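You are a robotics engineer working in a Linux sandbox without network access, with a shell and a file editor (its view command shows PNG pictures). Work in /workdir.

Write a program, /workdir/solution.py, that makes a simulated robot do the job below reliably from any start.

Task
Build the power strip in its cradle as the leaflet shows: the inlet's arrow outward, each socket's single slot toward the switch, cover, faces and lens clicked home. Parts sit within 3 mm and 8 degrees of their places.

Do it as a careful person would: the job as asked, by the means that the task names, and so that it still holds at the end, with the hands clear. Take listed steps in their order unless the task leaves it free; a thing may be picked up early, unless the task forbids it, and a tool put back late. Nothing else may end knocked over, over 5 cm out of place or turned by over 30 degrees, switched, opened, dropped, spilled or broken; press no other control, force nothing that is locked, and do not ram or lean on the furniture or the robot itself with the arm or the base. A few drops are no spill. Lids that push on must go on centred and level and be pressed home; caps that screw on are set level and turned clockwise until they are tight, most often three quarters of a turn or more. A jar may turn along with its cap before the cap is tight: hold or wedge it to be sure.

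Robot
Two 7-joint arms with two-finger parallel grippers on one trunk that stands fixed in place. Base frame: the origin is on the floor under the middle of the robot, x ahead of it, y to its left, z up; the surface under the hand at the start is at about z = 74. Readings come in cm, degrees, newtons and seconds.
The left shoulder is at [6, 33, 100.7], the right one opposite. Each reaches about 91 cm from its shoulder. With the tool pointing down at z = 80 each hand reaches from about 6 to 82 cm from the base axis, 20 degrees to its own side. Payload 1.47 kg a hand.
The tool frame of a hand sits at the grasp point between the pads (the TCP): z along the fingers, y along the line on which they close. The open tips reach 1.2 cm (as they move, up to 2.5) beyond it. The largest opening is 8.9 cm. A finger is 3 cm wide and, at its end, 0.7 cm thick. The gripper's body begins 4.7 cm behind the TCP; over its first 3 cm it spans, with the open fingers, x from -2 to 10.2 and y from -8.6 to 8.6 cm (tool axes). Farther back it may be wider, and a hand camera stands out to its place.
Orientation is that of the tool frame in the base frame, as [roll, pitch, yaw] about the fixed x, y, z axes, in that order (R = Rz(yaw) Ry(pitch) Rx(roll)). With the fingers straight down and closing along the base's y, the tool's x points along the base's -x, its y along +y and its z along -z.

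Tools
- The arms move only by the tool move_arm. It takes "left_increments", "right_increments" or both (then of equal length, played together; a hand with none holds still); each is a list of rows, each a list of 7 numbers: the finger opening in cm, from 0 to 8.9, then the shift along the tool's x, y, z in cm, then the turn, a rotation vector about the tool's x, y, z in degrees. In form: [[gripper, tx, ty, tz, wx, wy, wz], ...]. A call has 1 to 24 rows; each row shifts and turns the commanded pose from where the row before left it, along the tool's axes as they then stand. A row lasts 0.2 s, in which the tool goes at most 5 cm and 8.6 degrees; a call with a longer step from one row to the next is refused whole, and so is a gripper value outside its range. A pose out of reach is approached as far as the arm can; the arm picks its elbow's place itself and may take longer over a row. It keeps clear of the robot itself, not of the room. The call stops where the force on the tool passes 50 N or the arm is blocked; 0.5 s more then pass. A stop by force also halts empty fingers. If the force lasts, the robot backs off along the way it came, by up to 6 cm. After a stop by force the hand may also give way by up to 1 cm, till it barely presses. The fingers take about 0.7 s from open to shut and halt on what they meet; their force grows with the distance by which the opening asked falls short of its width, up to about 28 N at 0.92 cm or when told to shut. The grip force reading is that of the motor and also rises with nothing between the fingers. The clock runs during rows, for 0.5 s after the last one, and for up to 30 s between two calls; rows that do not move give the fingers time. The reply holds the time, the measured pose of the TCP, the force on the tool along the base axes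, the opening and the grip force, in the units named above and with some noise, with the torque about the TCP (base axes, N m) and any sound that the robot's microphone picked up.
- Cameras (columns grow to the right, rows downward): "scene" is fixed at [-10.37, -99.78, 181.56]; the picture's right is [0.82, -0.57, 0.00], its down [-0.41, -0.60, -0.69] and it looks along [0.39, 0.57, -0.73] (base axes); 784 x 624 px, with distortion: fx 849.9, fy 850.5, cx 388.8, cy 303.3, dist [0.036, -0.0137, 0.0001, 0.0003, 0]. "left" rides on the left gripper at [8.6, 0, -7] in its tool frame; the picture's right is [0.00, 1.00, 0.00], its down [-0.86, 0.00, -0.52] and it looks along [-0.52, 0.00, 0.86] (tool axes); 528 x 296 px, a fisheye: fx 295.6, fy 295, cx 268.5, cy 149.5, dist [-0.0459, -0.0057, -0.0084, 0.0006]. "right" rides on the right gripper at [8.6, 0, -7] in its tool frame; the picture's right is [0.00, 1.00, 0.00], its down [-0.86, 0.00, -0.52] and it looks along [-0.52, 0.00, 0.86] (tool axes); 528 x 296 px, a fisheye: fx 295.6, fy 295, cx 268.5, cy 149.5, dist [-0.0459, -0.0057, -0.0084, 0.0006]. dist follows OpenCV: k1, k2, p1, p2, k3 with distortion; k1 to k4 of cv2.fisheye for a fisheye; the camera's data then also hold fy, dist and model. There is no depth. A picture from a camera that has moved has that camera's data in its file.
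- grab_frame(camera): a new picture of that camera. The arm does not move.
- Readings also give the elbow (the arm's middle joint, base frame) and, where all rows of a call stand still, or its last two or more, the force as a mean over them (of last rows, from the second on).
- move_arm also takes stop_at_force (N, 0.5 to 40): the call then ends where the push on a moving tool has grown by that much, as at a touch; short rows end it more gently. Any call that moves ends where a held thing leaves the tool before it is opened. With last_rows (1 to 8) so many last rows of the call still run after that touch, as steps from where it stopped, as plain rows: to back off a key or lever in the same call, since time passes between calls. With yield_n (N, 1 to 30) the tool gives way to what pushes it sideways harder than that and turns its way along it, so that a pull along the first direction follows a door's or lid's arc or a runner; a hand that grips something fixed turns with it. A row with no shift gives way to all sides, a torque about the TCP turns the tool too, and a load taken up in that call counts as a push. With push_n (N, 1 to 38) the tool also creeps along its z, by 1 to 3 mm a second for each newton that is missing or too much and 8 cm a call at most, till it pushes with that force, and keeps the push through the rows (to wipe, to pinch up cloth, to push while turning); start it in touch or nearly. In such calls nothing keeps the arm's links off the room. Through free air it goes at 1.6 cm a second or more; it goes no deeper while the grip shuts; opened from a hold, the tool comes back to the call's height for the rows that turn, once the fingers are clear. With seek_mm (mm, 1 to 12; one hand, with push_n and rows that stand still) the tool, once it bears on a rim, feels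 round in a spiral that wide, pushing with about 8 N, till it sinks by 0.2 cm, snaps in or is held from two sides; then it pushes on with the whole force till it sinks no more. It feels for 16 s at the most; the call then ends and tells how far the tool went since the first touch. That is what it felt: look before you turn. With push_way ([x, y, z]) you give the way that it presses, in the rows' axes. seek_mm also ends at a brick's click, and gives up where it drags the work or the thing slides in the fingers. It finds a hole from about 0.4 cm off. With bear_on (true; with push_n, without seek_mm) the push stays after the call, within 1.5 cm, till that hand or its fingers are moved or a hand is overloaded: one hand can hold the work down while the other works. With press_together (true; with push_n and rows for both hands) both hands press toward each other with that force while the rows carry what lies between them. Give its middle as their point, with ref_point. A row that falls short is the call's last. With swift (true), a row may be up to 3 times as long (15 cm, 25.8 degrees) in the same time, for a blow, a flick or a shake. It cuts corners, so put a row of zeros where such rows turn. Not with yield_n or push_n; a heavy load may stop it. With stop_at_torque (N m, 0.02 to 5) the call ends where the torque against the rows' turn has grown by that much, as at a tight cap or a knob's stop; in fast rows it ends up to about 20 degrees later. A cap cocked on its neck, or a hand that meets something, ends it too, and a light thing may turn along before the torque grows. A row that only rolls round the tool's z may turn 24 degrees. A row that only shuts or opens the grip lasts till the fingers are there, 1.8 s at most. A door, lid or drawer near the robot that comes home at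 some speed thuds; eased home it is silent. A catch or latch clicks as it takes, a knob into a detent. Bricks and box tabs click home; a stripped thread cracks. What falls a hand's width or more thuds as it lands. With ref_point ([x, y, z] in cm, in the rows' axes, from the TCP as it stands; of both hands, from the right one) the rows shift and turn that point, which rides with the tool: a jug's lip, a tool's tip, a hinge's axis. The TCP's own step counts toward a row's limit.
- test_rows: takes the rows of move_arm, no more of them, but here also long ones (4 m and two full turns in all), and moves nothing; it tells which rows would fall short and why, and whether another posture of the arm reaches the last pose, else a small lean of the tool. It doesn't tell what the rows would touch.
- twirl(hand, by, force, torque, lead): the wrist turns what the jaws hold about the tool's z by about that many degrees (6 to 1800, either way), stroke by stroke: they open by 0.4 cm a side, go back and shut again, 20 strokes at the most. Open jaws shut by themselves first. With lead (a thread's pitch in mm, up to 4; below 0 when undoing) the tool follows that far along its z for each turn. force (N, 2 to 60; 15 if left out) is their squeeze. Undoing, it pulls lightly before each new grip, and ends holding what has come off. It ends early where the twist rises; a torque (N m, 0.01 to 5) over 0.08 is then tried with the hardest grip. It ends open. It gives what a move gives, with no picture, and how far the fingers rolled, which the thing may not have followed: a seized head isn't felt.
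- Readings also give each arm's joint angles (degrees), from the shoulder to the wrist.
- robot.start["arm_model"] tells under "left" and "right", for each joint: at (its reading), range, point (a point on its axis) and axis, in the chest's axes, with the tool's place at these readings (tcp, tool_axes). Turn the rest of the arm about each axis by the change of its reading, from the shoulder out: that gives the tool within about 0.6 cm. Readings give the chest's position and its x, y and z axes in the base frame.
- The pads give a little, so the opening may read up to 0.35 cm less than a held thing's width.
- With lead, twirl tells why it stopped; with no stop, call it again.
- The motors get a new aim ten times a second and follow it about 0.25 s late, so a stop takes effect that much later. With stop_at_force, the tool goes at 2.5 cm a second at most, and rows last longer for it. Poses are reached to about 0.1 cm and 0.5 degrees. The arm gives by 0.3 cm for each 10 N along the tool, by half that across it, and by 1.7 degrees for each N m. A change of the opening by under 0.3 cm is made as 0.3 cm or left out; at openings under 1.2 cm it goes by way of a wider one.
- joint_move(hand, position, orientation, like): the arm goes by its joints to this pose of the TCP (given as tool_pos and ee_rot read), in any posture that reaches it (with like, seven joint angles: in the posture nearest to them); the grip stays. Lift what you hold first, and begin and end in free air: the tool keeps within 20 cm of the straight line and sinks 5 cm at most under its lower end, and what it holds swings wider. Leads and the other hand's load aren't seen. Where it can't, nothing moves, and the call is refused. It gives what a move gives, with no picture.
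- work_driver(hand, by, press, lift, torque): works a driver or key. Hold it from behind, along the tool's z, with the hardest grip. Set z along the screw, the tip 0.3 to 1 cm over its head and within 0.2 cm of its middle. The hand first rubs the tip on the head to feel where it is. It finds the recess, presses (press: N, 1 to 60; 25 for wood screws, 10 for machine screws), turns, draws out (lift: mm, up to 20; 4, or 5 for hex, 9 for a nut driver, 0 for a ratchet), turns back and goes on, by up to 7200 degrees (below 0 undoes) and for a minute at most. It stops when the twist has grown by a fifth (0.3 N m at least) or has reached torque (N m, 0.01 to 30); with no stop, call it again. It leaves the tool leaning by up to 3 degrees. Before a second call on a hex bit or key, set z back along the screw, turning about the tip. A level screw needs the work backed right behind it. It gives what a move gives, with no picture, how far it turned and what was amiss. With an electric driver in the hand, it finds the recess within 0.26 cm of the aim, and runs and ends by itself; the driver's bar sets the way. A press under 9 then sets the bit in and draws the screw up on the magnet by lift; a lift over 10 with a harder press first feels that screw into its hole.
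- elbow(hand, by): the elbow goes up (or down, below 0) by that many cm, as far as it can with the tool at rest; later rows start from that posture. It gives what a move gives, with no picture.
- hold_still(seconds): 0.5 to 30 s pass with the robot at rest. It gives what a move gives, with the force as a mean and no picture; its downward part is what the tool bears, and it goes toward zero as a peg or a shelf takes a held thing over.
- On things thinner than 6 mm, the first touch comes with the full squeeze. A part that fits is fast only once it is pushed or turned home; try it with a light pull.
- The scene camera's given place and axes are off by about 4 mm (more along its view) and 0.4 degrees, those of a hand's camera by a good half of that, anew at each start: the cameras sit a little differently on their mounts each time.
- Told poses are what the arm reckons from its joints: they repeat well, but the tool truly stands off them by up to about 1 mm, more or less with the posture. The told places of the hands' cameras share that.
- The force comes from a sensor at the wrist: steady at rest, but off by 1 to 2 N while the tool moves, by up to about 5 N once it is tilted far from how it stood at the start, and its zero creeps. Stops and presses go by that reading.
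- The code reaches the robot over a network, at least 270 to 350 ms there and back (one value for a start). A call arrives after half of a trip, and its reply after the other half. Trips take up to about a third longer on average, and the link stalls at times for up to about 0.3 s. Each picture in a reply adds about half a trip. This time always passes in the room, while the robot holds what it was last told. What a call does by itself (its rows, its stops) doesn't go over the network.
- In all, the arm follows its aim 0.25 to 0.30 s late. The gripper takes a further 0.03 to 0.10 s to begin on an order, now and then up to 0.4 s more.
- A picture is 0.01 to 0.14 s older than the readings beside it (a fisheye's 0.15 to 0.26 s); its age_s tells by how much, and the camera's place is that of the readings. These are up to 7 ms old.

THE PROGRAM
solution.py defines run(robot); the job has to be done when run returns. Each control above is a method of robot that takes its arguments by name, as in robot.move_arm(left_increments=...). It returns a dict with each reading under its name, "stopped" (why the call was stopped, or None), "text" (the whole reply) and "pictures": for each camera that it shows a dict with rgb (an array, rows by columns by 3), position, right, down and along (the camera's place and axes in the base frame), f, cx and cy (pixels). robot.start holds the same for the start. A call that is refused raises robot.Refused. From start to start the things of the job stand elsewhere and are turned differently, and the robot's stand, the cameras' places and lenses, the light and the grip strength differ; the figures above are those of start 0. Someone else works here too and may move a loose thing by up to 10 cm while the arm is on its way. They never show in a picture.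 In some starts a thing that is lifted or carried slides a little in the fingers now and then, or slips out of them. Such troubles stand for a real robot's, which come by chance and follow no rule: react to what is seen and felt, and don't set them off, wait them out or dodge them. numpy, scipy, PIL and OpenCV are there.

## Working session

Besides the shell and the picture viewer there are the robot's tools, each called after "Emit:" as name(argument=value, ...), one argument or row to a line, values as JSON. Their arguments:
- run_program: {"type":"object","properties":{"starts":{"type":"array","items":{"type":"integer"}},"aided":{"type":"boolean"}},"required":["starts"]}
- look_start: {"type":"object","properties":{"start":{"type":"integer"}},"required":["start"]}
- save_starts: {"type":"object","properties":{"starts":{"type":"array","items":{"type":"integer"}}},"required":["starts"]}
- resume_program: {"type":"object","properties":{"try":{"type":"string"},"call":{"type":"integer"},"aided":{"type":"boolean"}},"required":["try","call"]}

Start 0 reads:
time_s: 0.0
left_tool_pos: [45.31, 9.62, 102.75]
left_ee_rot: [180.0, 0.0, -180.0]
left_wrist_force: [0.0, 0.0, 0.0]
left_wrist_torque: [0.0, 0.0, 0.0]
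left_gripper_width: 8.88
left_grip_force: 0.0
left_joint angles: [27.6, -4.1, 3.1, 111.6, 0.2, 72.5, -149.4]
left_elbow: [8.61, 31.31, 130.29]
right_tool_pos: [43.65, -33.71, 106.52]
right_ee_rot: [179.9, 0.0, 180.0]
right_wrist_force: [0.0, 0.0, 0.0]
right_wrist_torque: [0.0, 0.0, 0.0]
right_gripper_width: 8.88
right_grip_force: 0.0
right_joint angles: [-66.7, -35.2, 48.8, 119.4, 25.8, 86.0, 154.4]
right_elbow: [4.1, -18.5, 126.61]
chest position: [-0.01, -0.02, 100.7]
chest axes: [[1.0, 0.0, 0.0], [0.0, 1.0, 0.0], [0.0, 0.0, 1.0]]
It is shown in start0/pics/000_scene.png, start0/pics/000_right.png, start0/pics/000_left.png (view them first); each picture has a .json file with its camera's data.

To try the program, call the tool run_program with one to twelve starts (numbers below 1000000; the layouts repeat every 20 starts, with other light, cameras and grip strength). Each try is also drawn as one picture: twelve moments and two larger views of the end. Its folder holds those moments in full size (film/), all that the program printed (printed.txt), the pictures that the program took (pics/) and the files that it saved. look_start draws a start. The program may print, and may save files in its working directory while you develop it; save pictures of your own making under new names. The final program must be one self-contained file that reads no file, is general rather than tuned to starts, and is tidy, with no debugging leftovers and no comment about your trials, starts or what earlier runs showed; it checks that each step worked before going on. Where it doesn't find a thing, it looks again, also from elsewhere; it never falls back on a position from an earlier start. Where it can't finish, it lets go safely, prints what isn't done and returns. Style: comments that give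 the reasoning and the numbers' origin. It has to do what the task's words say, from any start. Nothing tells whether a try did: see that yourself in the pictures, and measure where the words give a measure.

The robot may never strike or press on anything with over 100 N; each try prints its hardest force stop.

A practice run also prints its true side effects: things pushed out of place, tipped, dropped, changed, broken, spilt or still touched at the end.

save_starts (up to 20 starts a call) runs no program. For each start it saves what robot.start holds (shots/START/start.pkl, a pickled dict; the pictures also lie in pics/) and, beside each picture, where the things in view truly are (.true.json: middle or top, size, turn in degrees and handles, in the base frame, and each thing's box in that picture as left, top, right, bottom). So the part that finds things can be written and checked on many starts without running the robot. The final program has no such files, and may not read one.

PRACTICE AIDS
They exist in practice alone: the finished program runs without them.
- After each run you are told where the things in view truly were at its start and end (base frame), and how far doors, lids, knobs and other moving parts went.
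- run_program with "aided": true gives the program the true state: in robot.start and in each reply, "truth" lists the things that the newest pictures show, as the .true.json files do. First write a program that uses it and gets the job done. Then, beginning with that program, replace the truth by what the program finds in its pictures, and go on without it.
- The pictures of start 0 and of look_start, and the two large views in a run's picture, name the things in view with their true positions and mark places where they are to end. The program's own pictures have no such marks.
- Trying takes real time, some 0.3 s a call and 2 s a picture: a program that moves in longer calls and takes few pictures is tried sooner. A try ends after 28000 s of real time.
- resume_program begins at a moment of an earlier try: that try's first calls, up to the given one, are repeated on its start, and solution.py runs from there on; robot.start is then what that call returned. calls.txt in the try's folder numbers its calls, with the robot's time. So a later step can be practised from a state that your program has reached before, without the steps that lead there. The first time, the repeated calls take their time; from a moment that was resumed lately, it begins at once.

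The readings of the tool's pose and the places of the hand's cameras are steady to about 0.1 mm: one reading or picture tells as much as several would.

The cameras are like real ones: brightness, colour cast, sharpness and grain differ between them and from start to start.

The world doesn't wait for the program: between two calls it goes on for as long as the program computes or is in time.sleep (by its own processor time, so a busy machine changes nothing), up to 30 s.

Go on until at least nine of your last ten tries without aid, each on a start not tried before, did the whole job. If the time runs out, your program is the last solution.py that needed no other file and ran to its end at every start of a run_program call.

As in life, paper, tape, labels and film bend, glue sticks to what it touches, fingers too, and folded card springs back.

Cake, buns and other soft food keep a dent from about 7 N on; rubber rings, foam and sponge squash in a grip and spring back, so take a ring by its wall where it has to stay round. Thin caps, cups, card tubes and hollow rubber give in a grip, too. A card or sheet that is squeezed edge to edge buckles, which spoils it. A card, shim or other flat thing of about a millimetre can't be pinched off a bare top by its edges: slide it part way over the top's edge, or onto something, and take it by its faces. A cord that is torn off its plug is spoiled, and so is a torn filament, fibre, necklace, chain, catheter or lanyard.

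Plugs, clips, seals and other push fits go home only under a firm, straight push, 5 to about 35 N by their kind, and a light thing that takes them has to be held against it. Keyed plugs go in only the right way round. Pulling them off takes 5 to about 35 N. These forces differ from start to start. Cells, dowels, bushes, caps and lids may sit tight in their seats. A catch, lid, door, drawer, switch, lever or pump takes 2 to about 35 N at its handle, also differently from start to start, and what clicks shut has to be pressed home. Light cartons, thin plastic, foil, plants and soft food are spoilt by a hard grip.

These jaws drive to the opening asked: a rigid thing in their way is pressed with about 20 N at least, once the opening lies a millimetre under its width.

```bash
cd /workdir; ls -laR . | head -50; cat start0/pics/*.json; nproc; free -g; python3 -c "import cv2, scipy, numpy; print(cv2.__version__, scipy.__version__, numpy.__version__)"
```

```text
.:
total 16
drwxr-xr-x  4 agent agent 4096 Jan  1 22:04 .
drwxr-xr-x 22 root  root  4096 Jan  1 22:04 ..
drwxr-xr-x  2 agent agent 4096 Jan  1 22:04 pics
drwxr-xr-x  3 agent agent 4096 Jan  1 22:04 start0

./pics:
total 8
drwxr-xr-x 2 agent agent 4096 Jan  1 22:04 .
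drwxr-xr-x 4 agent agent 4096 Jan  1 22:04 ..

./start0:
total 12
drwxr-xr-x 3 agent agent 4096 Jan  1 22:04 .
drwxr-xr-x 4 agent agent 4096 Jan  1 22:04 ..
drwxr-xr-x 2 agent agent 4096 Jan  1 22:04 pics

./start0/pics:
total 1136
drwxr-xr-x 2 agent agent   4096 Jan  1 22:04 .
drwxr-xr-x 3 agent agent   4096 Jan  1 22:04 ..
-rw-r--r-- 1 agent agent    269 Jan  1  1970 000_left.json
-rw-r--r-- 1 agent agent 256633 Jan  1  1970 000_left.png
-rw-r--r-- 1 agent agent    271 Jan  1  1970 000_right.json
-rw-r--r-- 1 agent agent 249589 Jan  1  1970 000_right.png
-rw-r--r-- 1 agent agent    275 Jan  1  1970 000_scene.json
-rw-r--r-- 1 agent agent 632342 Jan  1  1970 000_scene.png
{"position": [36.6, 9.58, 109.63], "right": [0.0011, 1.0, -0.0001], "down": [0.8553, -0.0009, 0.518], "along": [0.518, -0.0006, -0.8553], "f": 295.6, "cx": 268.5, "cy": 149.5, "fy": 295.0, "dist": [-0.0459, -0.0057, -0.0084, 0.0006], "model": "fisheye", "age_s": 0.195}{"position": [35.01, -33.77, 113.56], "right": [0.0014, 1.0, 0.0016], "down": [0.8553, -0.002, 0.5183], "along": [0.5183, 0.0006, -0.8553], "f": 295.6, "cx": 268.5, "cy": 149.5, "fy": 295.0, "dist": [-0.0459, -0.0057, -0.0084, 0.0006], "model": "fisheye", "age_s": 0.179}{"position": [-10.37, -99.78, 181.56], "right": [0.8249, -0.5653, 0.0], "down": [-0.4107, -0.5992, -0.6872], "along": [0.3885, 0.5669, -0.7264], "f": 849.9, "cx": 388.8, "cy": 303.3, "fy": 850.5, "dist": [0.036, -0.0137, 0.0001, 0.0003, 0], "model": "radial", "age_s": 0.039}2
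               total        used        free      shared  buff/cache   available
Mem:               3           0           3           0           0           3
Swap:              0           0           0
4.12.0 1.16.1 2.3.5
```

View /workdir/start0/pics/000_scene.png

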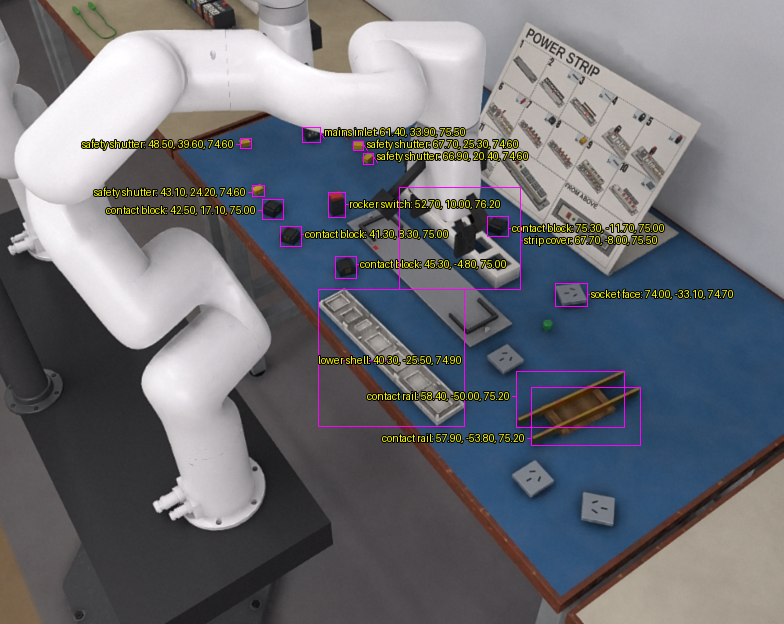

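View /workdir/start0/pics/000_left.png

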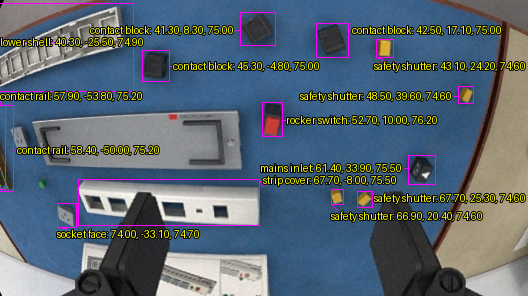

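View /workdir/start0/pics/000_right.png

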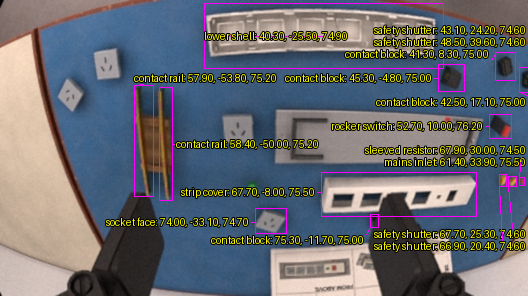

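Emit:
save_starts(
  starts=[0,1,2,3,4,5,6,7,8,9,10,11,12,13,14,15,16,17,18,19],
)

```text
shots/0: start.pkl, pics/000_scene.true.json, pics/000_right.true.json, pics/000_left.true.json
shots/1: start.pkl, pics/000_scene.true.json, pics/000_right.true.json, pics/000_left.true.json
shots/2: start.pkl, pics/000_scene.true.json, pics/000_right.true.json, pics/000_left.true.json
shots/3: start.pkl, pics/000_scene.true.json, pics/000_right.true.json, pics/000_left.true.json
shots/4: start.pkl, pics/000_scene.true.json, pics/000_right.true.json, pics/000_left.true.json
shots/5: start.pkl, pics/000_scene.true.json, pics/000_right.true.json, pics/000_left.true.json
shots/6: start.pkl, pics/000_scene.true.json, pics/000_right.true.json, pics/000_left.true.json
shots/7: start.pkl, pics/000_scene.true.json, pics/000_right.true.json, pics/000_left.true.json
shots/8: start.pkl, pics/000_scene.true.json, pics/000_right.true.json, pics/000_left.true.json
shots/9: start.pkl, pics/000_scene.true.json, pics/000_right.true.json, pics/000_left.true.json
shots/10: start.pkl, pics/000_scene.true.json, pics/000_right.true.json, pics/000_left.true.json
shots/11: start.pkl, pics/000_scene.true.json, pics/000_right.true.json, pics/000_left.true.json
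shots/12: start.pkl, pics/000_scene.true.json, pics/000_right.true.json, pics/000_left.true.json
shots/13: start.pkl, pics/000_scene.true.json, pics/000_right.true.json, pics/000_left.true.json
shots/14: start.pkl, pics/000_scene.true.json, pics/000_right.true.json, pics/000_left.true.json
shots/15: start.pkl, pics/000_scene.true.json, pics/000_right.true.json, pics/000_left.true.json
shots/16: start.pkl, pics/000_scene.true.json, pics/000_right.true.json, pics/000_left.true.json
shots/17: start.pkl, pics/000_scene.true.json, pics/000_right.true.json, pics/000_left.true.json
shots/18: start.pkl, pics/000_scene.true.json, pics/000_right.true.json, pics/000_left.true.json
shots/19: start.pkl, pics/000_scene.true.json, pics/000_right.true.json, pics/000_left.true.json
```

```bash
cd /workdir; ls -R shots/0; cat shots/0/pics/000_scene.true.json; echo; cat shots/0/pics/000_right.true.json; echo; python3 -c "
import pickle
d=pickle.load(open('shots/0/start.pkl','rb'))
for k,v in d.items():
    if k=='pictures':
        for c,p in v.items(): print(c,{a:(b.shape if a=='rgb' else b) for a,b in p.items()})
    else: print(k,v)
"
```

```text
shots/0:
pics
start.pkl

shots/0/pics:
000_left.json
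000_left.png
000_left.true.json
000_right.json
000_right.png
000_right.true.json
000_scene.json
000_scene.png
000_scene.true.json
{"time_s": 0.0, "things": [{"name": "lower shell", "centre": [40.3, -25.5, 74.9], "size": [32.0, 5.6, 1.8], "yaw": -87.0, "tilt": 0, "foot_top_z": [74.0, 75.8], "box": [318, 289, 464, 426]}, {"name": "contact rail", "centre": [58.4, -50.0, 75.2], "size": [20.0, 0.4, 1.7], "yaw": -7.0, "tilt": 0, "foot_top_z": [74.4, 76.1], "box": [516, 371, 624, 427]}, {"name": "contact rail", "centre": [57.9, -53.8, 75.2], "size": [20.0, 0.4, 1.7], "yaw": -7.0, "tilt": 0, "foot_top_z": [74.4, 76.1], "box": [531, 387, 640, 445]}, {"name": "mains inlet", "centre": [61.4, 33.9, 75.5], "size": [2.2, 3.0, 3.0], "yaw": 78.0, "tilt": 0, "foot_top_z": [74.0, 77.0], "box": [302, 127, 320, 142]}, {"name": "rocker switch", "centre": [52.7, 10.0, 76.2], "size": [2.0, 2.6, 4.4], "yaw": -101.0, "tilt": 0, "foot_top_z": [74.0, 78.4], "box": [328, 192, 345, 217]}, {"name": "sleeved resistor", "centre": [67.9, 30.0, 74.5], "size": [1.0, 3.8, 1.0], "yaw": 147.0, "tilt": 0, "foot_top_z": [74.0, 75.0]}, {"name": "contact block", "centre": [42.5, 17.1, 75.0], "size": [3.0, 2.6, 2.1], "yaw": 23.0, "tilt": 0, "foot_top_z": [74.0, 76.1], "box": [262, 199, 283, 219]}, {"name": "safety shutter", "centre": [48.5, 39.6, 74.6], "size": [1.4, 2.0, 1.2], "yaw": -105.0, "tilt": 0, "foot_top_z": [74.0, 75.2], "box": [240, 138, 251, 148]}, {"name": "contact block", "centre": [45.3, -4.8, 75.0], "size": [3.0, 2.6, 2.1], "yaw": 168.0, "tilt": 0, "foot_top_z": [74.0, 76.1], "box": [335, 256, 356, 278]}, {"name": "safety shutter", "centre": [67.7, 25.3, 74.6], "size": [1.4, 2.0, 1.2], "yaw": 52.0, "tilt": 0, "foot_top_z": [74.0, 75.2], "box": [353, 141, 363, 150]}, {"name": "contact block", "centre":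 [75.3, -11.7, 75.0], "size": [3.0, 2.6, 2.1], "yaw": 23.0, "tilt": 0, "foot_top_z": [74.0, 76.1], "box": [487, 216, 508, 236]}, {"name": "safety shutter", "centre": [43.1, 24.2, 74.6], "size": [1.4, 2.0, 1.2], "yaw": 93.0, "tilt": 0, "foot_top_z": [74.0, 75.2], "box": [252, 185, 264, 196]}, {"name": "contact block", "centre": [41.3, 8.3, 75.0], "size": [3.0, 2.6, 2.1], "yaw": -60.0, "tilt": 0, "foot_top_z": [74.0, 76.1], "box": [280, 226, 301, 246]}, {"name": "safety shutter", "centre": [66.9, 20.4, 74.6], "size": [1.4, 2.0, 1.2], "yaw": -70.0, "tilt": 0, "foot_top_z": [74.0, 75.2], "box": [363, 153, 373, 164]}, {"name": "strip cover", "centre": [67.7, -8.0, 75.5], "size": [32.0, 5.6, 3.1], "yaw": -91.0, "tilt": 0, "foot_top_z": [74.0, 77.1], "box": [399, 187, 520, 289]}, {"name": "socket face", "centre": [74.0, -33.1, 74.7], "size": [4.4, 4.2, 1.5], "yaw": -24.0, "tilt": 0, "foot_top_z": [74.0, 75.5], "box": [555, 283, 587, 306]}]}
{"time_s": 0.0, "things": [{"name": "lower shell", "centre": [40.3, -25.5, 74.9], "size": [32.0, 5.6, 1.8], "yaw": -87.0, "tilt": 0, "foot_top_z": [74.0, 75.8], "box": [204, 3, 443, 68]}, {"name": "contact rail", "centre": [58.4, -50.0, 75.2], "size": [20.0, 0.4, 1.7], "yaw": -7.0, "tilt": 0, "foot_top_z": [74.4, 76.1], "box": [159, 87, 172, 200]}, {"name": "contact rail", "centre": [57.9, -53.8, 75.2], "size": [20.0, 0.4, 1.7], "yaw": -7.0, "tilt": 0, "foot_top_z": [74.4, 76.1], "box": [134, 85, 153, 196]}, {"name": "mains inlet", "centre": [61.4, 33.9, 75.5], "size": [2.2, 3.0, 3.0], "yaw": 78.0, "tilt": 0, "foot_top_z": [74.0, 77.0], "box": [533, 152, 546, 171]}, {"name": "rocker switch", "centre": [52.7, 10.0, 76.2], "size": [2.0, 2.6, 4.4], "yaw": -101.0, "tilt": 0, "foot_top_z": [74.0, 78.4], "box": [489, 114, 511, 138]}, {"name": "sleeved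 resistor", "centre": [67.9, 30.0, 74.5], "size": [1.0, 3.8, 1.0], "yaw": 147.0, "tilt": 0, "foot_top_z": [74.0, 75.0], "box": [519, 177, 524, 185]}, {"name": "contact block", "centre": [42.5, 17.1, 75.0], "size": [3.0, 2.6, 2.1], "yaw": 23.0, "tilt": 0, "foot_top_z": [74.0, 76.1], "box": [519, 67, 536, 92]}, {"name": "safety shutter", "centre": [48.5, 39.6, 74.6], "size": [1.4, 2.0, 1.2], "yaw": -105.0, "tilt": 0, "foot_top_z": [74.0, 75.2], "box": [557, 109, 564, 120]}, {"name": "contact block", "centre": [45.3, -4.8, 75.0], "size": [3.0, 2.6, 2.1], "yaw": 168.0, "tilt": 0, "foot_top_z": [74.0, 76.1], "box": [438, 64, 464, 91]}, {"name": "safety shutter", "centre": [67.7, 25.3, 74.6], "size": [1.4, 2.0, 1.2], "yaw": 52.0, "tilt": 0, "foot_top_z": [74.0, 75.2], "box": [508, 176, 516, 186]}, {"name": "contact block", "centre": [75.3, -11.7, 75.0], "size": [3.0, 2.6, 2.1], "yaw": 23.0, "tilt": 0, "foot_top_z": [74.0, 76.1], "box": [370, 214, 378, 227]}, {"name": "safety shutter", "centre": [43.1, 24.2, 74.6], "size": [1.4, 2.0, 1.2], "yaw": 93.0, "tilt": 0, "foot_top_z": [74.0, 75.2], "box": [536, 80, 546, 94]}, {"name": "contact block", "centre": [41.3, 8.3, 75.0], "size": [3.0, 2.6, 2.1], "yaw": -60.0, "tilt": 0, "foot_top_z": [74.0, 76.1], "box": [495, 52, 515, 80]}, {"name": "safety shutter", "centre": [66.9, 20.4, 74.6], "size": [1.4, 2.0, 1.2], "yaw": -70.0, "tilt": 0, "foot_top_z": [74.0, 75.2], "box": [499, 174, 506, 186]}, {"name": "strip cover", "centre": [67.7, -8.0, 75.5], "size": [32.0, 5.6, 3.1], "yaw": -91.0, "tilt": 0, "foot_top_z": [74.0, 77.1], "box": [321, 172, 476, 216]}, {"name": "socket face", "centre": [74.0, -33.1, 74.7], "size": [4.4, 4.2, 1.5], "yaw": -24.0, "tilt": 0, "foot_top_z": [74.0, 75.5], "box": [255, 208, 286, 233]}]}
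stopped None
text time_s: 0.0
left_tool_pos: [45.31, 9.62, 102.75]
left_ee_rot: [180.0, 0.0, -180.0]
left_wrist_force: [0.0, 0.0, 0.0]
left_wrist_torque: [0.0, 0.0, 0.0]
left_gripper_width: 8.88
left_grip_force: 0.0
left_joint angles: [27.6, -4.1, 3.1, 111.6, 0.2, 72.5, -149.4]
left_elbow: [8.61, 31.31, 130.29]
right_tool_pos: [43.65, -33.71, 106.52]
right_ee_rot: [179.9, 0.0, 180.0]
right_wrist_force: [0.0, 0.0, 0.0]
right_wrist_torque: [0.0, 0.0, 0.0]
right_gripper_width: 8.88
right_grip_force: 0.0
right_joint angles: [-66.7, -35.2, 48.8, 119.4, 25.8, 86.0, 154.4]
right_elbow: [4.1, -18.5, 126.61]
chest position: [-0.01, -0.02, 100.7]
chest axes: [[1.0, 0.0, 0.0], [0.0, 1.0, 0.0], [0.0, 0.0, 1.0]]
time_s 0.0
left_tool_pos [45.31, 9.62, 102.75]
left_ee_rot [180.0, 0.0, -180.0]
left_wrist_force [0.0, 0.0, 0.0]
left_wrist_torque [0.0, 0.0, 0.0]
left_gripper_width 8.88
left_grip_force 0.0
left_joint angles [27.6, -4.1, 3.1, 111.6, 0.2, 72.5, -149.4]
left_elbow [8.61, 31.31, 130.29]
right_tool_pos [43.65, -33.71, 106.52]
right_ee_rot [179.9, 0.0, 180.0]
right_wrist_force [0.0, 0.0, 0.0]
right_wrist_torque [0.0, 0.0, 0.0]
right_gripper_width 8.88
right_grip_force 0.0
right_joint angles [-66.7, -35.2, 48.8, 119.4, 25.8, 86.0, 154.4]
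right_elbow [4.1, -18.5, 126.61]
chest position [-0.01, -0.02, 100.7]
chest axes [[1.0, 0.0, 0.0], [0.0, 1.0, 0.0], [0.0, 0.0, 1.0]]
scene {'position': array([-10.37, -99.78, 181.56]), 'right': array([ 0.8249, -0.5653,  0.    ]), 'down': array([-0.4107, -0.5992, -0.6872]), 'along': array([ 0.3885,  0.5669, -0.7264]), 'f': 849.9, 'cx': 388.8, 'cy': 303.3, 'fy': 850.5, 'dist': array([ 0.036 , -0.0137,  0.0001,  0.0003,  0.    ]), 'model': 'radial', 'age_s': 0.039, 'rgb': (624, 784, 3)}
right {'position': array([ 35.01, -33.77, 113.56]), 'right': array([0.0014, 1.    , 0.0016]), 'down': array([ 0.8553, -0.002 ,  0.5183]), 'along': array([ 5.183e-01,  6.000e-04, -8.553e-01]), 'f': 295.6, 'cx': 268.5, 'cy': 149.5, 'fy': 295.0, 'dist': array([-0.0459, -0.0057, -0.0084,  0.0006]), 'model': 'fisheye', 'age_s': 0.179, 'rgb': (296, 528, 3)}
left {'position': array([ 36.6 ,   9.58, 109.63]), 'right': array([ 1.1e-03,  1.0e+00, -1.0e-04]), 'down': array([ 0.8553, -0.0009,  0.518 ]), 'along': array([ 5.180e-01, -6.000e-04, -8.553e-01]), 'f': 295.6, 'cx': 268.5, 'cy': 149.5, 'fy': 295.0, 'dist': array([-0.0459, -0.0057, -0.0084,  0.0006]), 'model': 'fisheye', 'age_s': 0.195, 'rgb': (296, 528, 3)}
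arm_model {'left': {'at': [27.58, -4.14, 3.05, 111.56, 0.21, 72.54, -149.44], 'range': [[-175.0, 175.0], [-116.0, 118.0], [-175.0, 175.0], [-3.0, 181.0], [-175.0, 175.0], [-95.0, 178.0], [-175.0, 175.0]], 'point': [[6.0, 33.0, 0.0], [6.0, 33.0, 0.0], [4.13, 33.98, 29.22], [8.63, 31.31, 29.6], [38.75, 13.49, 26.74], [38.75, 13.49, 26.74], [45.3, 9.62, 17.04]], 'axis': [[0.0, 0.0, -1.0], [0.463, 0.8863, 0.0], [0.0639, -0.0334, -0.9974], [0.5095, 0.8605, 0.0038], [-0.8216, 0.4851, 0.2995], [0.5085, 0.8611, 0.0003], [-0.0006, 0.0, 1.0]], 'slides': [False, False, False, False, False, False, False], 'tcp': [45.31, 9.62, 2.06], 'tool_axes': [[-1.0, 0.0, -0.0006], [0.0, 1.0, 0.0], [0.0006, 0.0, -1.0]]}, 'right': {'at': [-66.71, -35.17, 48.81, 119.36, 25.85, 85.98, 154.42], 'range': [[-175.0, 175.0], [-116.0, 118.0], [-175.0, 175.0], [-3.0, 181.0], [-175.0, 175.0], [-95.0, 178.0], [-175.0, 175.0]], 'point': [[6.0, -33.0, 0.0], [6.0, -33.0, 0.0], [-0.67, -17.5, 23.95], [4.07, -18.53, 25.94], [36.78, -30.47, 30.5], [36.78, -30.47, 30.5], [43.64, -33.74, 20.8]], 'axis': [[0.0, 0.0, 1.0], [0.9185, 0.3954, 0.0], [-0.2278, 0.5291, 0.8174], [0.3617, 0.8254, -0.4335], [0.8996, -0.431, -0.0701], [0.4321, 0.9018, 0.0016], [0.0007, 0.0014, -1.0]], 'slides': [False, False, False, False, False, False, False], 'tcp': [43.65, -33.72, 5.82], 'tool_axes': [[-1.0, 0.0003, -0.0007], [0.0003, 1.0, 0.0014], [0.0007, 0.0014, -1.0]]}}
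```

View /workdir/shots/0/pics/000_scene.png

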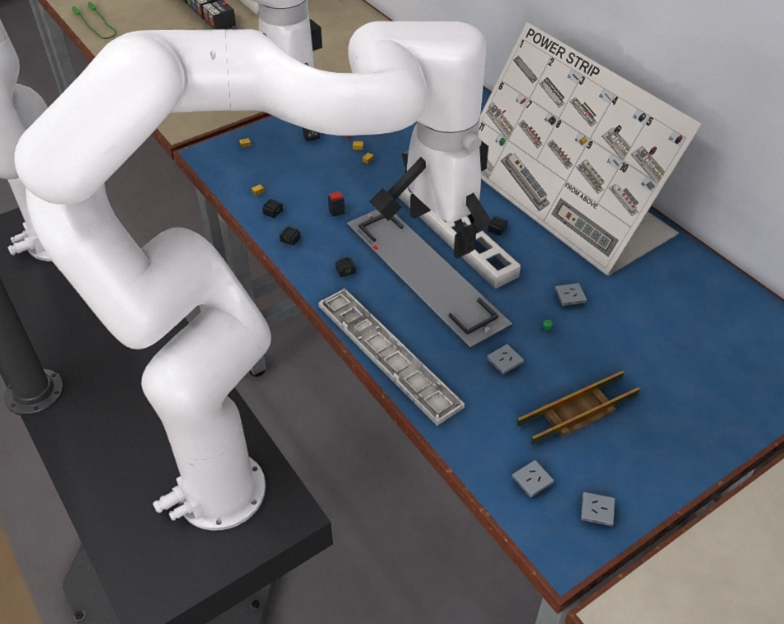

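```bash
cd /workdir; python3 -c "
from PIL import Image
for k in range(0,20,4):
    im=Image.new('RGB',(784*2,624*2))
    for j in range(4):
        im.paste(Image.open(f'shots/{k+j}/pics/000_scene.png'),(784*(j%2),624*(j//2)))
    im.save(f'/tmp/m{k//4}.png')
"
python3 -c "
import json
for s in range(20):
    T={}
    for c in ['scene','left','right']:
        d=json.load(open(f'shots/{s}/pics/000_{c}.true.json'))
        for t in d['things']:
            T[(t['name'],tuple(t['centre']))]=t
    print(s,len(T))
    if s<4:
      for k,t in T.items(): print('   ',{a:b for a,b in t.items() if a!='box'})
"
```

```text
0 16
    {'name': 'lower shell', 'centre': [40.3, -25.5, 74.9], 'size': [32.0, 5.6, 1.8], 'yaw': -87.0, 'tilt': 0, 'foot_top_z': [74.0, 75.8]}
    {'name': 'contact rail', 'centre': [58.4, -50.0, 75.2], 'size': [20.0, 0.4, 1.7], 'yaw': -7.0, 'tilt': 0, 'foot_top_z': [74.4, 76.1]}
    {'name': 'contact rail', 'centre': [57.9, -53.8, 75.2], 'size': [20.0, 0.4, 1.7], 'yaw': -7.0, 'tilt': 0, 'foot_top_z': [74.4, 76.1]}
    {'name': 'mains inlet', 'centre': [61.4, 33.9, 75.5], 'size': [2.2, 3.0, 3.0], 'yaw': 78.0, 'tilt': 0, 'foot_top_z': [74.0, 77.0]}
    {'name': 'rocker switch', 'centre': [52.7, 10.0, 76.2], 'size': [2.0, 2.6, 4.4], 'yaw': -101.0, 'tilt': 0, 'foot_top_z': [74.0, 78.4]}
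    {'name': 'sleeved resistor', 'centre': [67.9, 30.0, 74.5], 'size': [1.0, 3.8, 1.0], 'yaw': 147.0, 'tilt': 0, 'foot_top_z': [74.0, 75.0]}
    {'name': 'contact block', 'centre': [42.5, 17.1, 75.0], 'size': [3.0, 2.6, 2.1], 'yaw': 23.0, 'tilt': 0, 'foot_top_z': [74.0, 76.1]}
    {'name': 'safety shutter', 'centre': [48.5, 39.6, 74.6], 'size': [1.4, 2.0, 1.2], 'yaw': -105.0, 'tilt': 0, 'foot_top_z': [74.0, 75.2]}
    {'name': 'contact block', 'centre': [45.3, -4.8, 75.0], 'size': [3.0, 2.6, 2.1], 'yaw': 168.0, 'tilt': 0, 'foot_top_z': [74.0, 76.1]}
    {'name': 'safety shutter', 'centre': [67.7, 25.3, 74.6], 'size': [1.4, 2.0, 1.2], 'yaw': 52.0, 'tilt': 0, 'foot_top_z': [74.0, 75.2]}
    {'name': 'contact block', 'centre': [75.3, -11.7, 75.0], 'size': [3.0, 2.6, 2.1], 'yaw': 23.0, 'tilt': 0, 'foot_top_z': [74.0, 76.1]}
    {'name': 'safety shutter', 'centre': [43.1, 24.2, 74.6], 'size': [1.4, 2.0, 1.2], 'yaw': 93.0, 'tilt': 0, 'foot_top_z': [74.0, 75.2]}
    {'name': 'contact block', 'centre': [41.3, 8.3, 75.0], 'size': [3.0, 2.6, 2.1], 'yaw': -60.0, 'tilt': 0, 'foot_top_z': [74.0, 76.1]}
    {'name': 'safety shutter', 'centre': [66.9, 20.4, 74.6], 'size': [1.4, 2.0, 1.2], 'yaw': -70.0, 'tilt': 0, 'foot_top_z': [74.0, 75.2]}
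    {'name': 'strip cover', 'centre': [67.7, -8.0, 75.5], 'size': [32.0, 5.6, 3.1], 'yaw': -91.0, 'tilt': 0, 'foot_top_z': [74.0, 77.1]}
    {'name': 'socket face', 'centre': [74.0, -33.1, 74.7], 'size': [4.4, 4.2, 1.5], 'yaw': -24.0, 'tilt': 0, 'foot_top_z': [74.0, 75.5]}
1 16
    {'name': 'lower shell', 'centre': [36.4, -7.9, 74.9], 'size': [32.0, 5.6, 1.8], 'yaw': -85.0, 'tilt': 0, 'foot_top_z': [74.0, 75.8]}
    {'name': 'contact rail', 'centre': [44.1, -31.0, 75.2], 'size': [20.0, 0.4, 1.7], 'yaw': 2.0, 'tilt': 0, 'foot_top_z': [74.4, 76.1]}
    {'name': 'contact rail', 'centre': [44.3, -34.8, 75.2], 'size': [20.0, 0.4, 1.7], 'yaw': 2.0, 'tilt': 0, 'foot_top_z': [74.4, 76.1]}
    {'name': 'mains inlet', 'centre': [28.9, 1.9, 75.5], 'size': [2.2, 3.0, 3.0], 'yaw': 2.0, 'tilt': 0, 'foot_top_z': [74.0, 77.0]}
    {'name': 'rocker switch', 'centre': [58.2, 24.8, 76.2], 'size': [2.0, 2.6, 4.4], 'yaw': -121.0, 'tilt': 0, 'foot_top_z': [74.0, 78.4]}
    {'name': 'sleeved resistor', 'centre': [29.4, 40.7, 74.5], 'size': [1.0, 3.8, 1.0], 'yaw': 41.0, 'tilt': 0, 'foot_top_z': [74.0, 75.0]}
    {'name': 'contact block', 'centre': [34.1, 22.4, 75.0], 'size': [3.0, 2.6, 2.1], 'yaw': 169.0, 'tilt': 0, 'foot_top_z': [74.0, 76.1]}
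    {'name': 'safety shutter', 'centre': [29.2, 20.1, 74.6], 'size': [1.4, 2.0, 1.2], 'yaw': -179.0, 'tilt': 0, 'foot_top_z': [74.0, 75.2]}
    {'name': 'contact block', 'centre': [60.6, 36.6, 75.0], 'size': [3.0, 2.6, 2.1], 'yaw': 26.0, 'tilt': 0, 'foot_top_z': [74.0, 76.1]}
    {'name': 'safety shutter', 'centre': [37.6, 32.3, 74.6], 'size': [1.4, 2.0, 1.2], 'yaw': -66.0, 'tilt': 0, 'foot_top_z': [74.0, 75.2]}
    {'name': 'contact block', 'centre': [64.1, 29.8, 75.0], 'size': [3.0, 2.6, 2.1], 'yaw': -28.0, 'tilt': 0, 'foot_top_z': [74.0, 76.1]}
    {'name': 'safety shutter', 'centre': [38.9, 42.3, 74.6], 'size': [1.4, 2.0, 1.2], 'yaw': 113.0, 'tilt': 0, 'foot_top_z': [74.0, 75.2]}
    {'name': 'contact block', 'centre': [40.5, 20.6, 75.0], 'size': [3.0, 2.6, 2.1], 'yaw': -63.0, 'tilt': 0, 'foot_top_z': [74.0, 76.1]}
    {'name': 'safety shutter', 'centre': [46.8, 20.3, 74.6], 'size': [1.4, 2.0, 1.2], 'yaw': -148.0, 'tilt': 0, 'foot_top_z': [74.0, 75.2]}
    {'name': 'strip cover', 'centre': [57.1, -1.5, 75.5], 'size': [32.0, 5.6, 3.1], 'yaw': 92.0, 'tilt': 0, 'foot_top_z': [74.0, 77.1]}
    {'name': 'socket face', 'centre': [52.0, -40.3, 74.7], 'size': [4.4, 4.2, 1.5], 'yaw': -113.0, 'tilt': 0, 'foot_top_z': [74.0, 75.5]}
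2 16
    {'name': 'lower shell', 'centre': [39.1, -7.8, 74.9], 'size': [32.0, 5.6, 1.8], 'yaw': -98.0, 'tilt': 0, 'foot_top_z': [74.0, 75.8]}
    {'name': 'contact rail', 'centre': [58.1, -39.6, 75.2], 'size': [20.0, 0.4, 1.7], 'yaw': 0.0, 'tilt': 0, 'foot_top_z': [74.4, 76.1]}
    {'name': 'contact rail', 'centre': [58.1, -43.4, 75.2], 'size': [20.0, 0.4, 1.7], 'yaw': 0.0, 'tilt': 0, 'foot_top_z': [74.4, 76.1]}
    {'name': 'mains inlet', 'centre': [55.2, 16.8, 75.5], 'size': [2.2, 3.0, 3.0], 'yaw': 118.0, 'tilt': 0, 'foot_top_z': [74.0, 77.0]}
    {'name': 'rocker switch', 'centre': [31.2, -9.0, 76.2], 'size': [2.0, 2.6, 4.4], 'yaw': 176.0, 'tilt': 0, 'foot_top_z': [74.0, 78.4]}
    {'name': 'sleeved resistor', 'centre': [60.3, 26.5, 74.5], 'size': [1.0, 3.8, 1.0], 'yaw': -128.0, 'tilt': 0, 'foot_top_z': [74.0, 75.0]}
    {'name': 'contact block', 'centre': [44.7, 28.0, 75.0], 'size': [3.0, 2.6, 2.1], 'yaw': 40.0, 'tilt': 0, 'foot_top_z': [74.0, 76.1]}
    {'name': 'safety shutter', 'centre': [31.4, 5.0, 74.6], 'size': [1.4, 2.0, 1.2], 'yaw': 110.0, 'tilt': 0, 'foot_top_z': [74.0, 75.2]}
    {'name': 'contact block', 'centre': [65.9, 13.9, 75.0], 'size': [3.0, 2.6, 2.1], 'yaw': 44.0, 'tilt': 0, 'foot_top_z': [74.0, 76.1]}
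    {'name': 'safety shutter', 'centre': [76.9, 14.9, 74.6], 'size': [1.4, 2.0, 1.2], 'yaw': 32.0, 'tilt': 0, 'foot_top_z': [74.0, 75.2]}
    {'name': 'contact block', 'centre': [40.7, 15.2, 75.0], 'size': [3.0, 2.6, 2.1], 'yaw': 75.0, 'tilt': 0, 'foot_top_z': [74.0, 76.1]}
    {'name': 'safety shutter', 'centre': [53.4, 25.0, 74.6], 'size': [1.4, 2.0, 1.2], 'yaw': -41.0, 'tilt': 0, 'foot_top_z': [74.0, 75.2]}
    {'name': 'contact block', 'centre': [46.6, 18.0, 75.0], 'size': [3.0, 2.6, 2.1], 'yaw': 171.0, 'tilt': 0, 'foot_top_z': [74.0, 76.1]}
    {'name': 'safety shutter', 'centre': [79.7, 22.9, 74.6], 'size': [1.4, 2.0, 1.2], 'yaw': -152.0, 'tilt': 0, 'foot_top_z': [74.0, 75.2]}
    {'name': 'strip cover', 'centre': [63.8, -10.9, 75.5], 'size': [32.0, 5.6, 3.1], 'yaw': -96.0, 'tilt': 0, 'foot_top_z': [74.0, 77.1]}
    {'name': 'socket face', 'centre': [33.8, -36.5, 74.7], 'size': [4.4, 4.2, 1.5], 'yaw': 110.0, 'tilt': 0, 'foot_top_z': [74.0, 75.5]}
3 16
    {'name': 'lower shell', 'centre': [26.0, -27.6, 74.9], 'size': [32.0, 5.6, 1.8], 'yaw': -87.0, 'tilt': 0, 'foot_top_z': [74.0, 75.8]}
    {'name': 'contact rail', 'centre': [43.1, -54.0, 75.2], 'size': [20.0, 0.4, 1.7], 'yaw': -8.0, 'tilt': 0, 'foot_top_z': [74.4, 76.1]}
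    {'name': 'contact rail', 'centre': [42.6, -57.8, 75.2], 'size': [20.0, 0.4, 1.7], 'yaw': -8.0, 'tilt': 0, 'foot_top_z': [74.4, 76.1]}
    {'name': 'mains inlet', 'centre': [33.8, -3.4, 75.5], 'size': [2.2, 3.0, 3.0], 'yaw': 162.0, 'tilt': 0, 'foot_top_z': [74.0, 77.0]}
    {'name': 'rocker switch', 'centre': [24.5, 29.6, 76.2], 'size': [2.0, 2.6, 4.4], 'yaw': 13.0, 'tilt': 0, 'foot_top_z': [74.0, 78.4]}
    {'name': 'sleeved resistor', 'centre': [28.5, 2.5, 74.5], 'size': [1.0, 3.8, 1.0], 'yaw': -120.0, 'tilt': 0, 'foot_top_z': [74.0, 75.0]}
    {'name': 'contact block', 'centre': [46.6, 17.9, 75.0], 'size': [3.0, 2.6, 2.1], 'yaw': 179.0, 'tilt': 0, 'foot_top_z': [74.0, 76.1]}
    {'name': 'safety shutter', 'centre': [52.5, 8.7, 74.6], 'size': [1.4, 2.0, 1.2], 'yaw': -156.0, 'tilt': 0, 'foot_top_z': [74.0, 75.2]}
    {'name': 'contact block', 'centre': [68.3, 28.6, 75.0], 'size': [3.0, 2.6, 2.1], 'yaw': 105.0, 'tilt': 0, 'foot_top_z': [74.0, 76.1]}
    {'name': 'safety shutter', 'centre': [37.5, 21.6, 74.6], 'size': [1.4, 2.0, 1.2], 'yaw': 12.0, 'tilt': 0, 'foot_top_z': [74.0, 75.2]}
    {'name': 'contact block', 'centre': [28.7, 22.1, 75.0], 'size': [3.0, 2.6, 2.1], 'yaw': 59.0, 'tilt': 0, 'foot_top_z': [74.0, 76.1]}
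    {'name': 'safety shutter', 'centre': [64.8, 16.3, 74.6], 'size': [1.4, 2.0, 1.2], 'yaw': 15.0, 'tilt': 0, 'foot_top_z': [74.0, 75.2]}
    {'name': 'contact block', 'centre': [52.7, 24.6, 75.0], 'size': [3.0, 2.6, 2.1], 'yaw': 128.0, 'tilt': 0, 'foot_top_z': [74.0, 76.1]}
    {'name': 'safety shutter', 'centre': [29.3, 10.5, 74.6], 'size': [1.4, 2.0, 1.2], 'yaw': -177.0, 'tilt': 0, 'foot_top_z': [74.0, 75.2]}
    {'name': 'strip cover', 'centre': [58.2, -6.5, 75.5], 'size': [32.0, 5.6, 3.1], 'yaw': -89.0, 'tilt': 0, 'foot_top_z': [74.0, 77.1]}
    {'name': 'socket face', 'centre': [31.9, -47.9, 74.7], 'size': [4.4, 4.2, 1.5], 'yaw': 100.0, 'tilt': 0, 'foot_top_z': [74.0, 75.5]}
4 16
5 16
6 16
7 16
8 16
9 16
10 16
11 16
12 16
13 16
14 16
15 16
16 16
17 16
18 16
19 16
```

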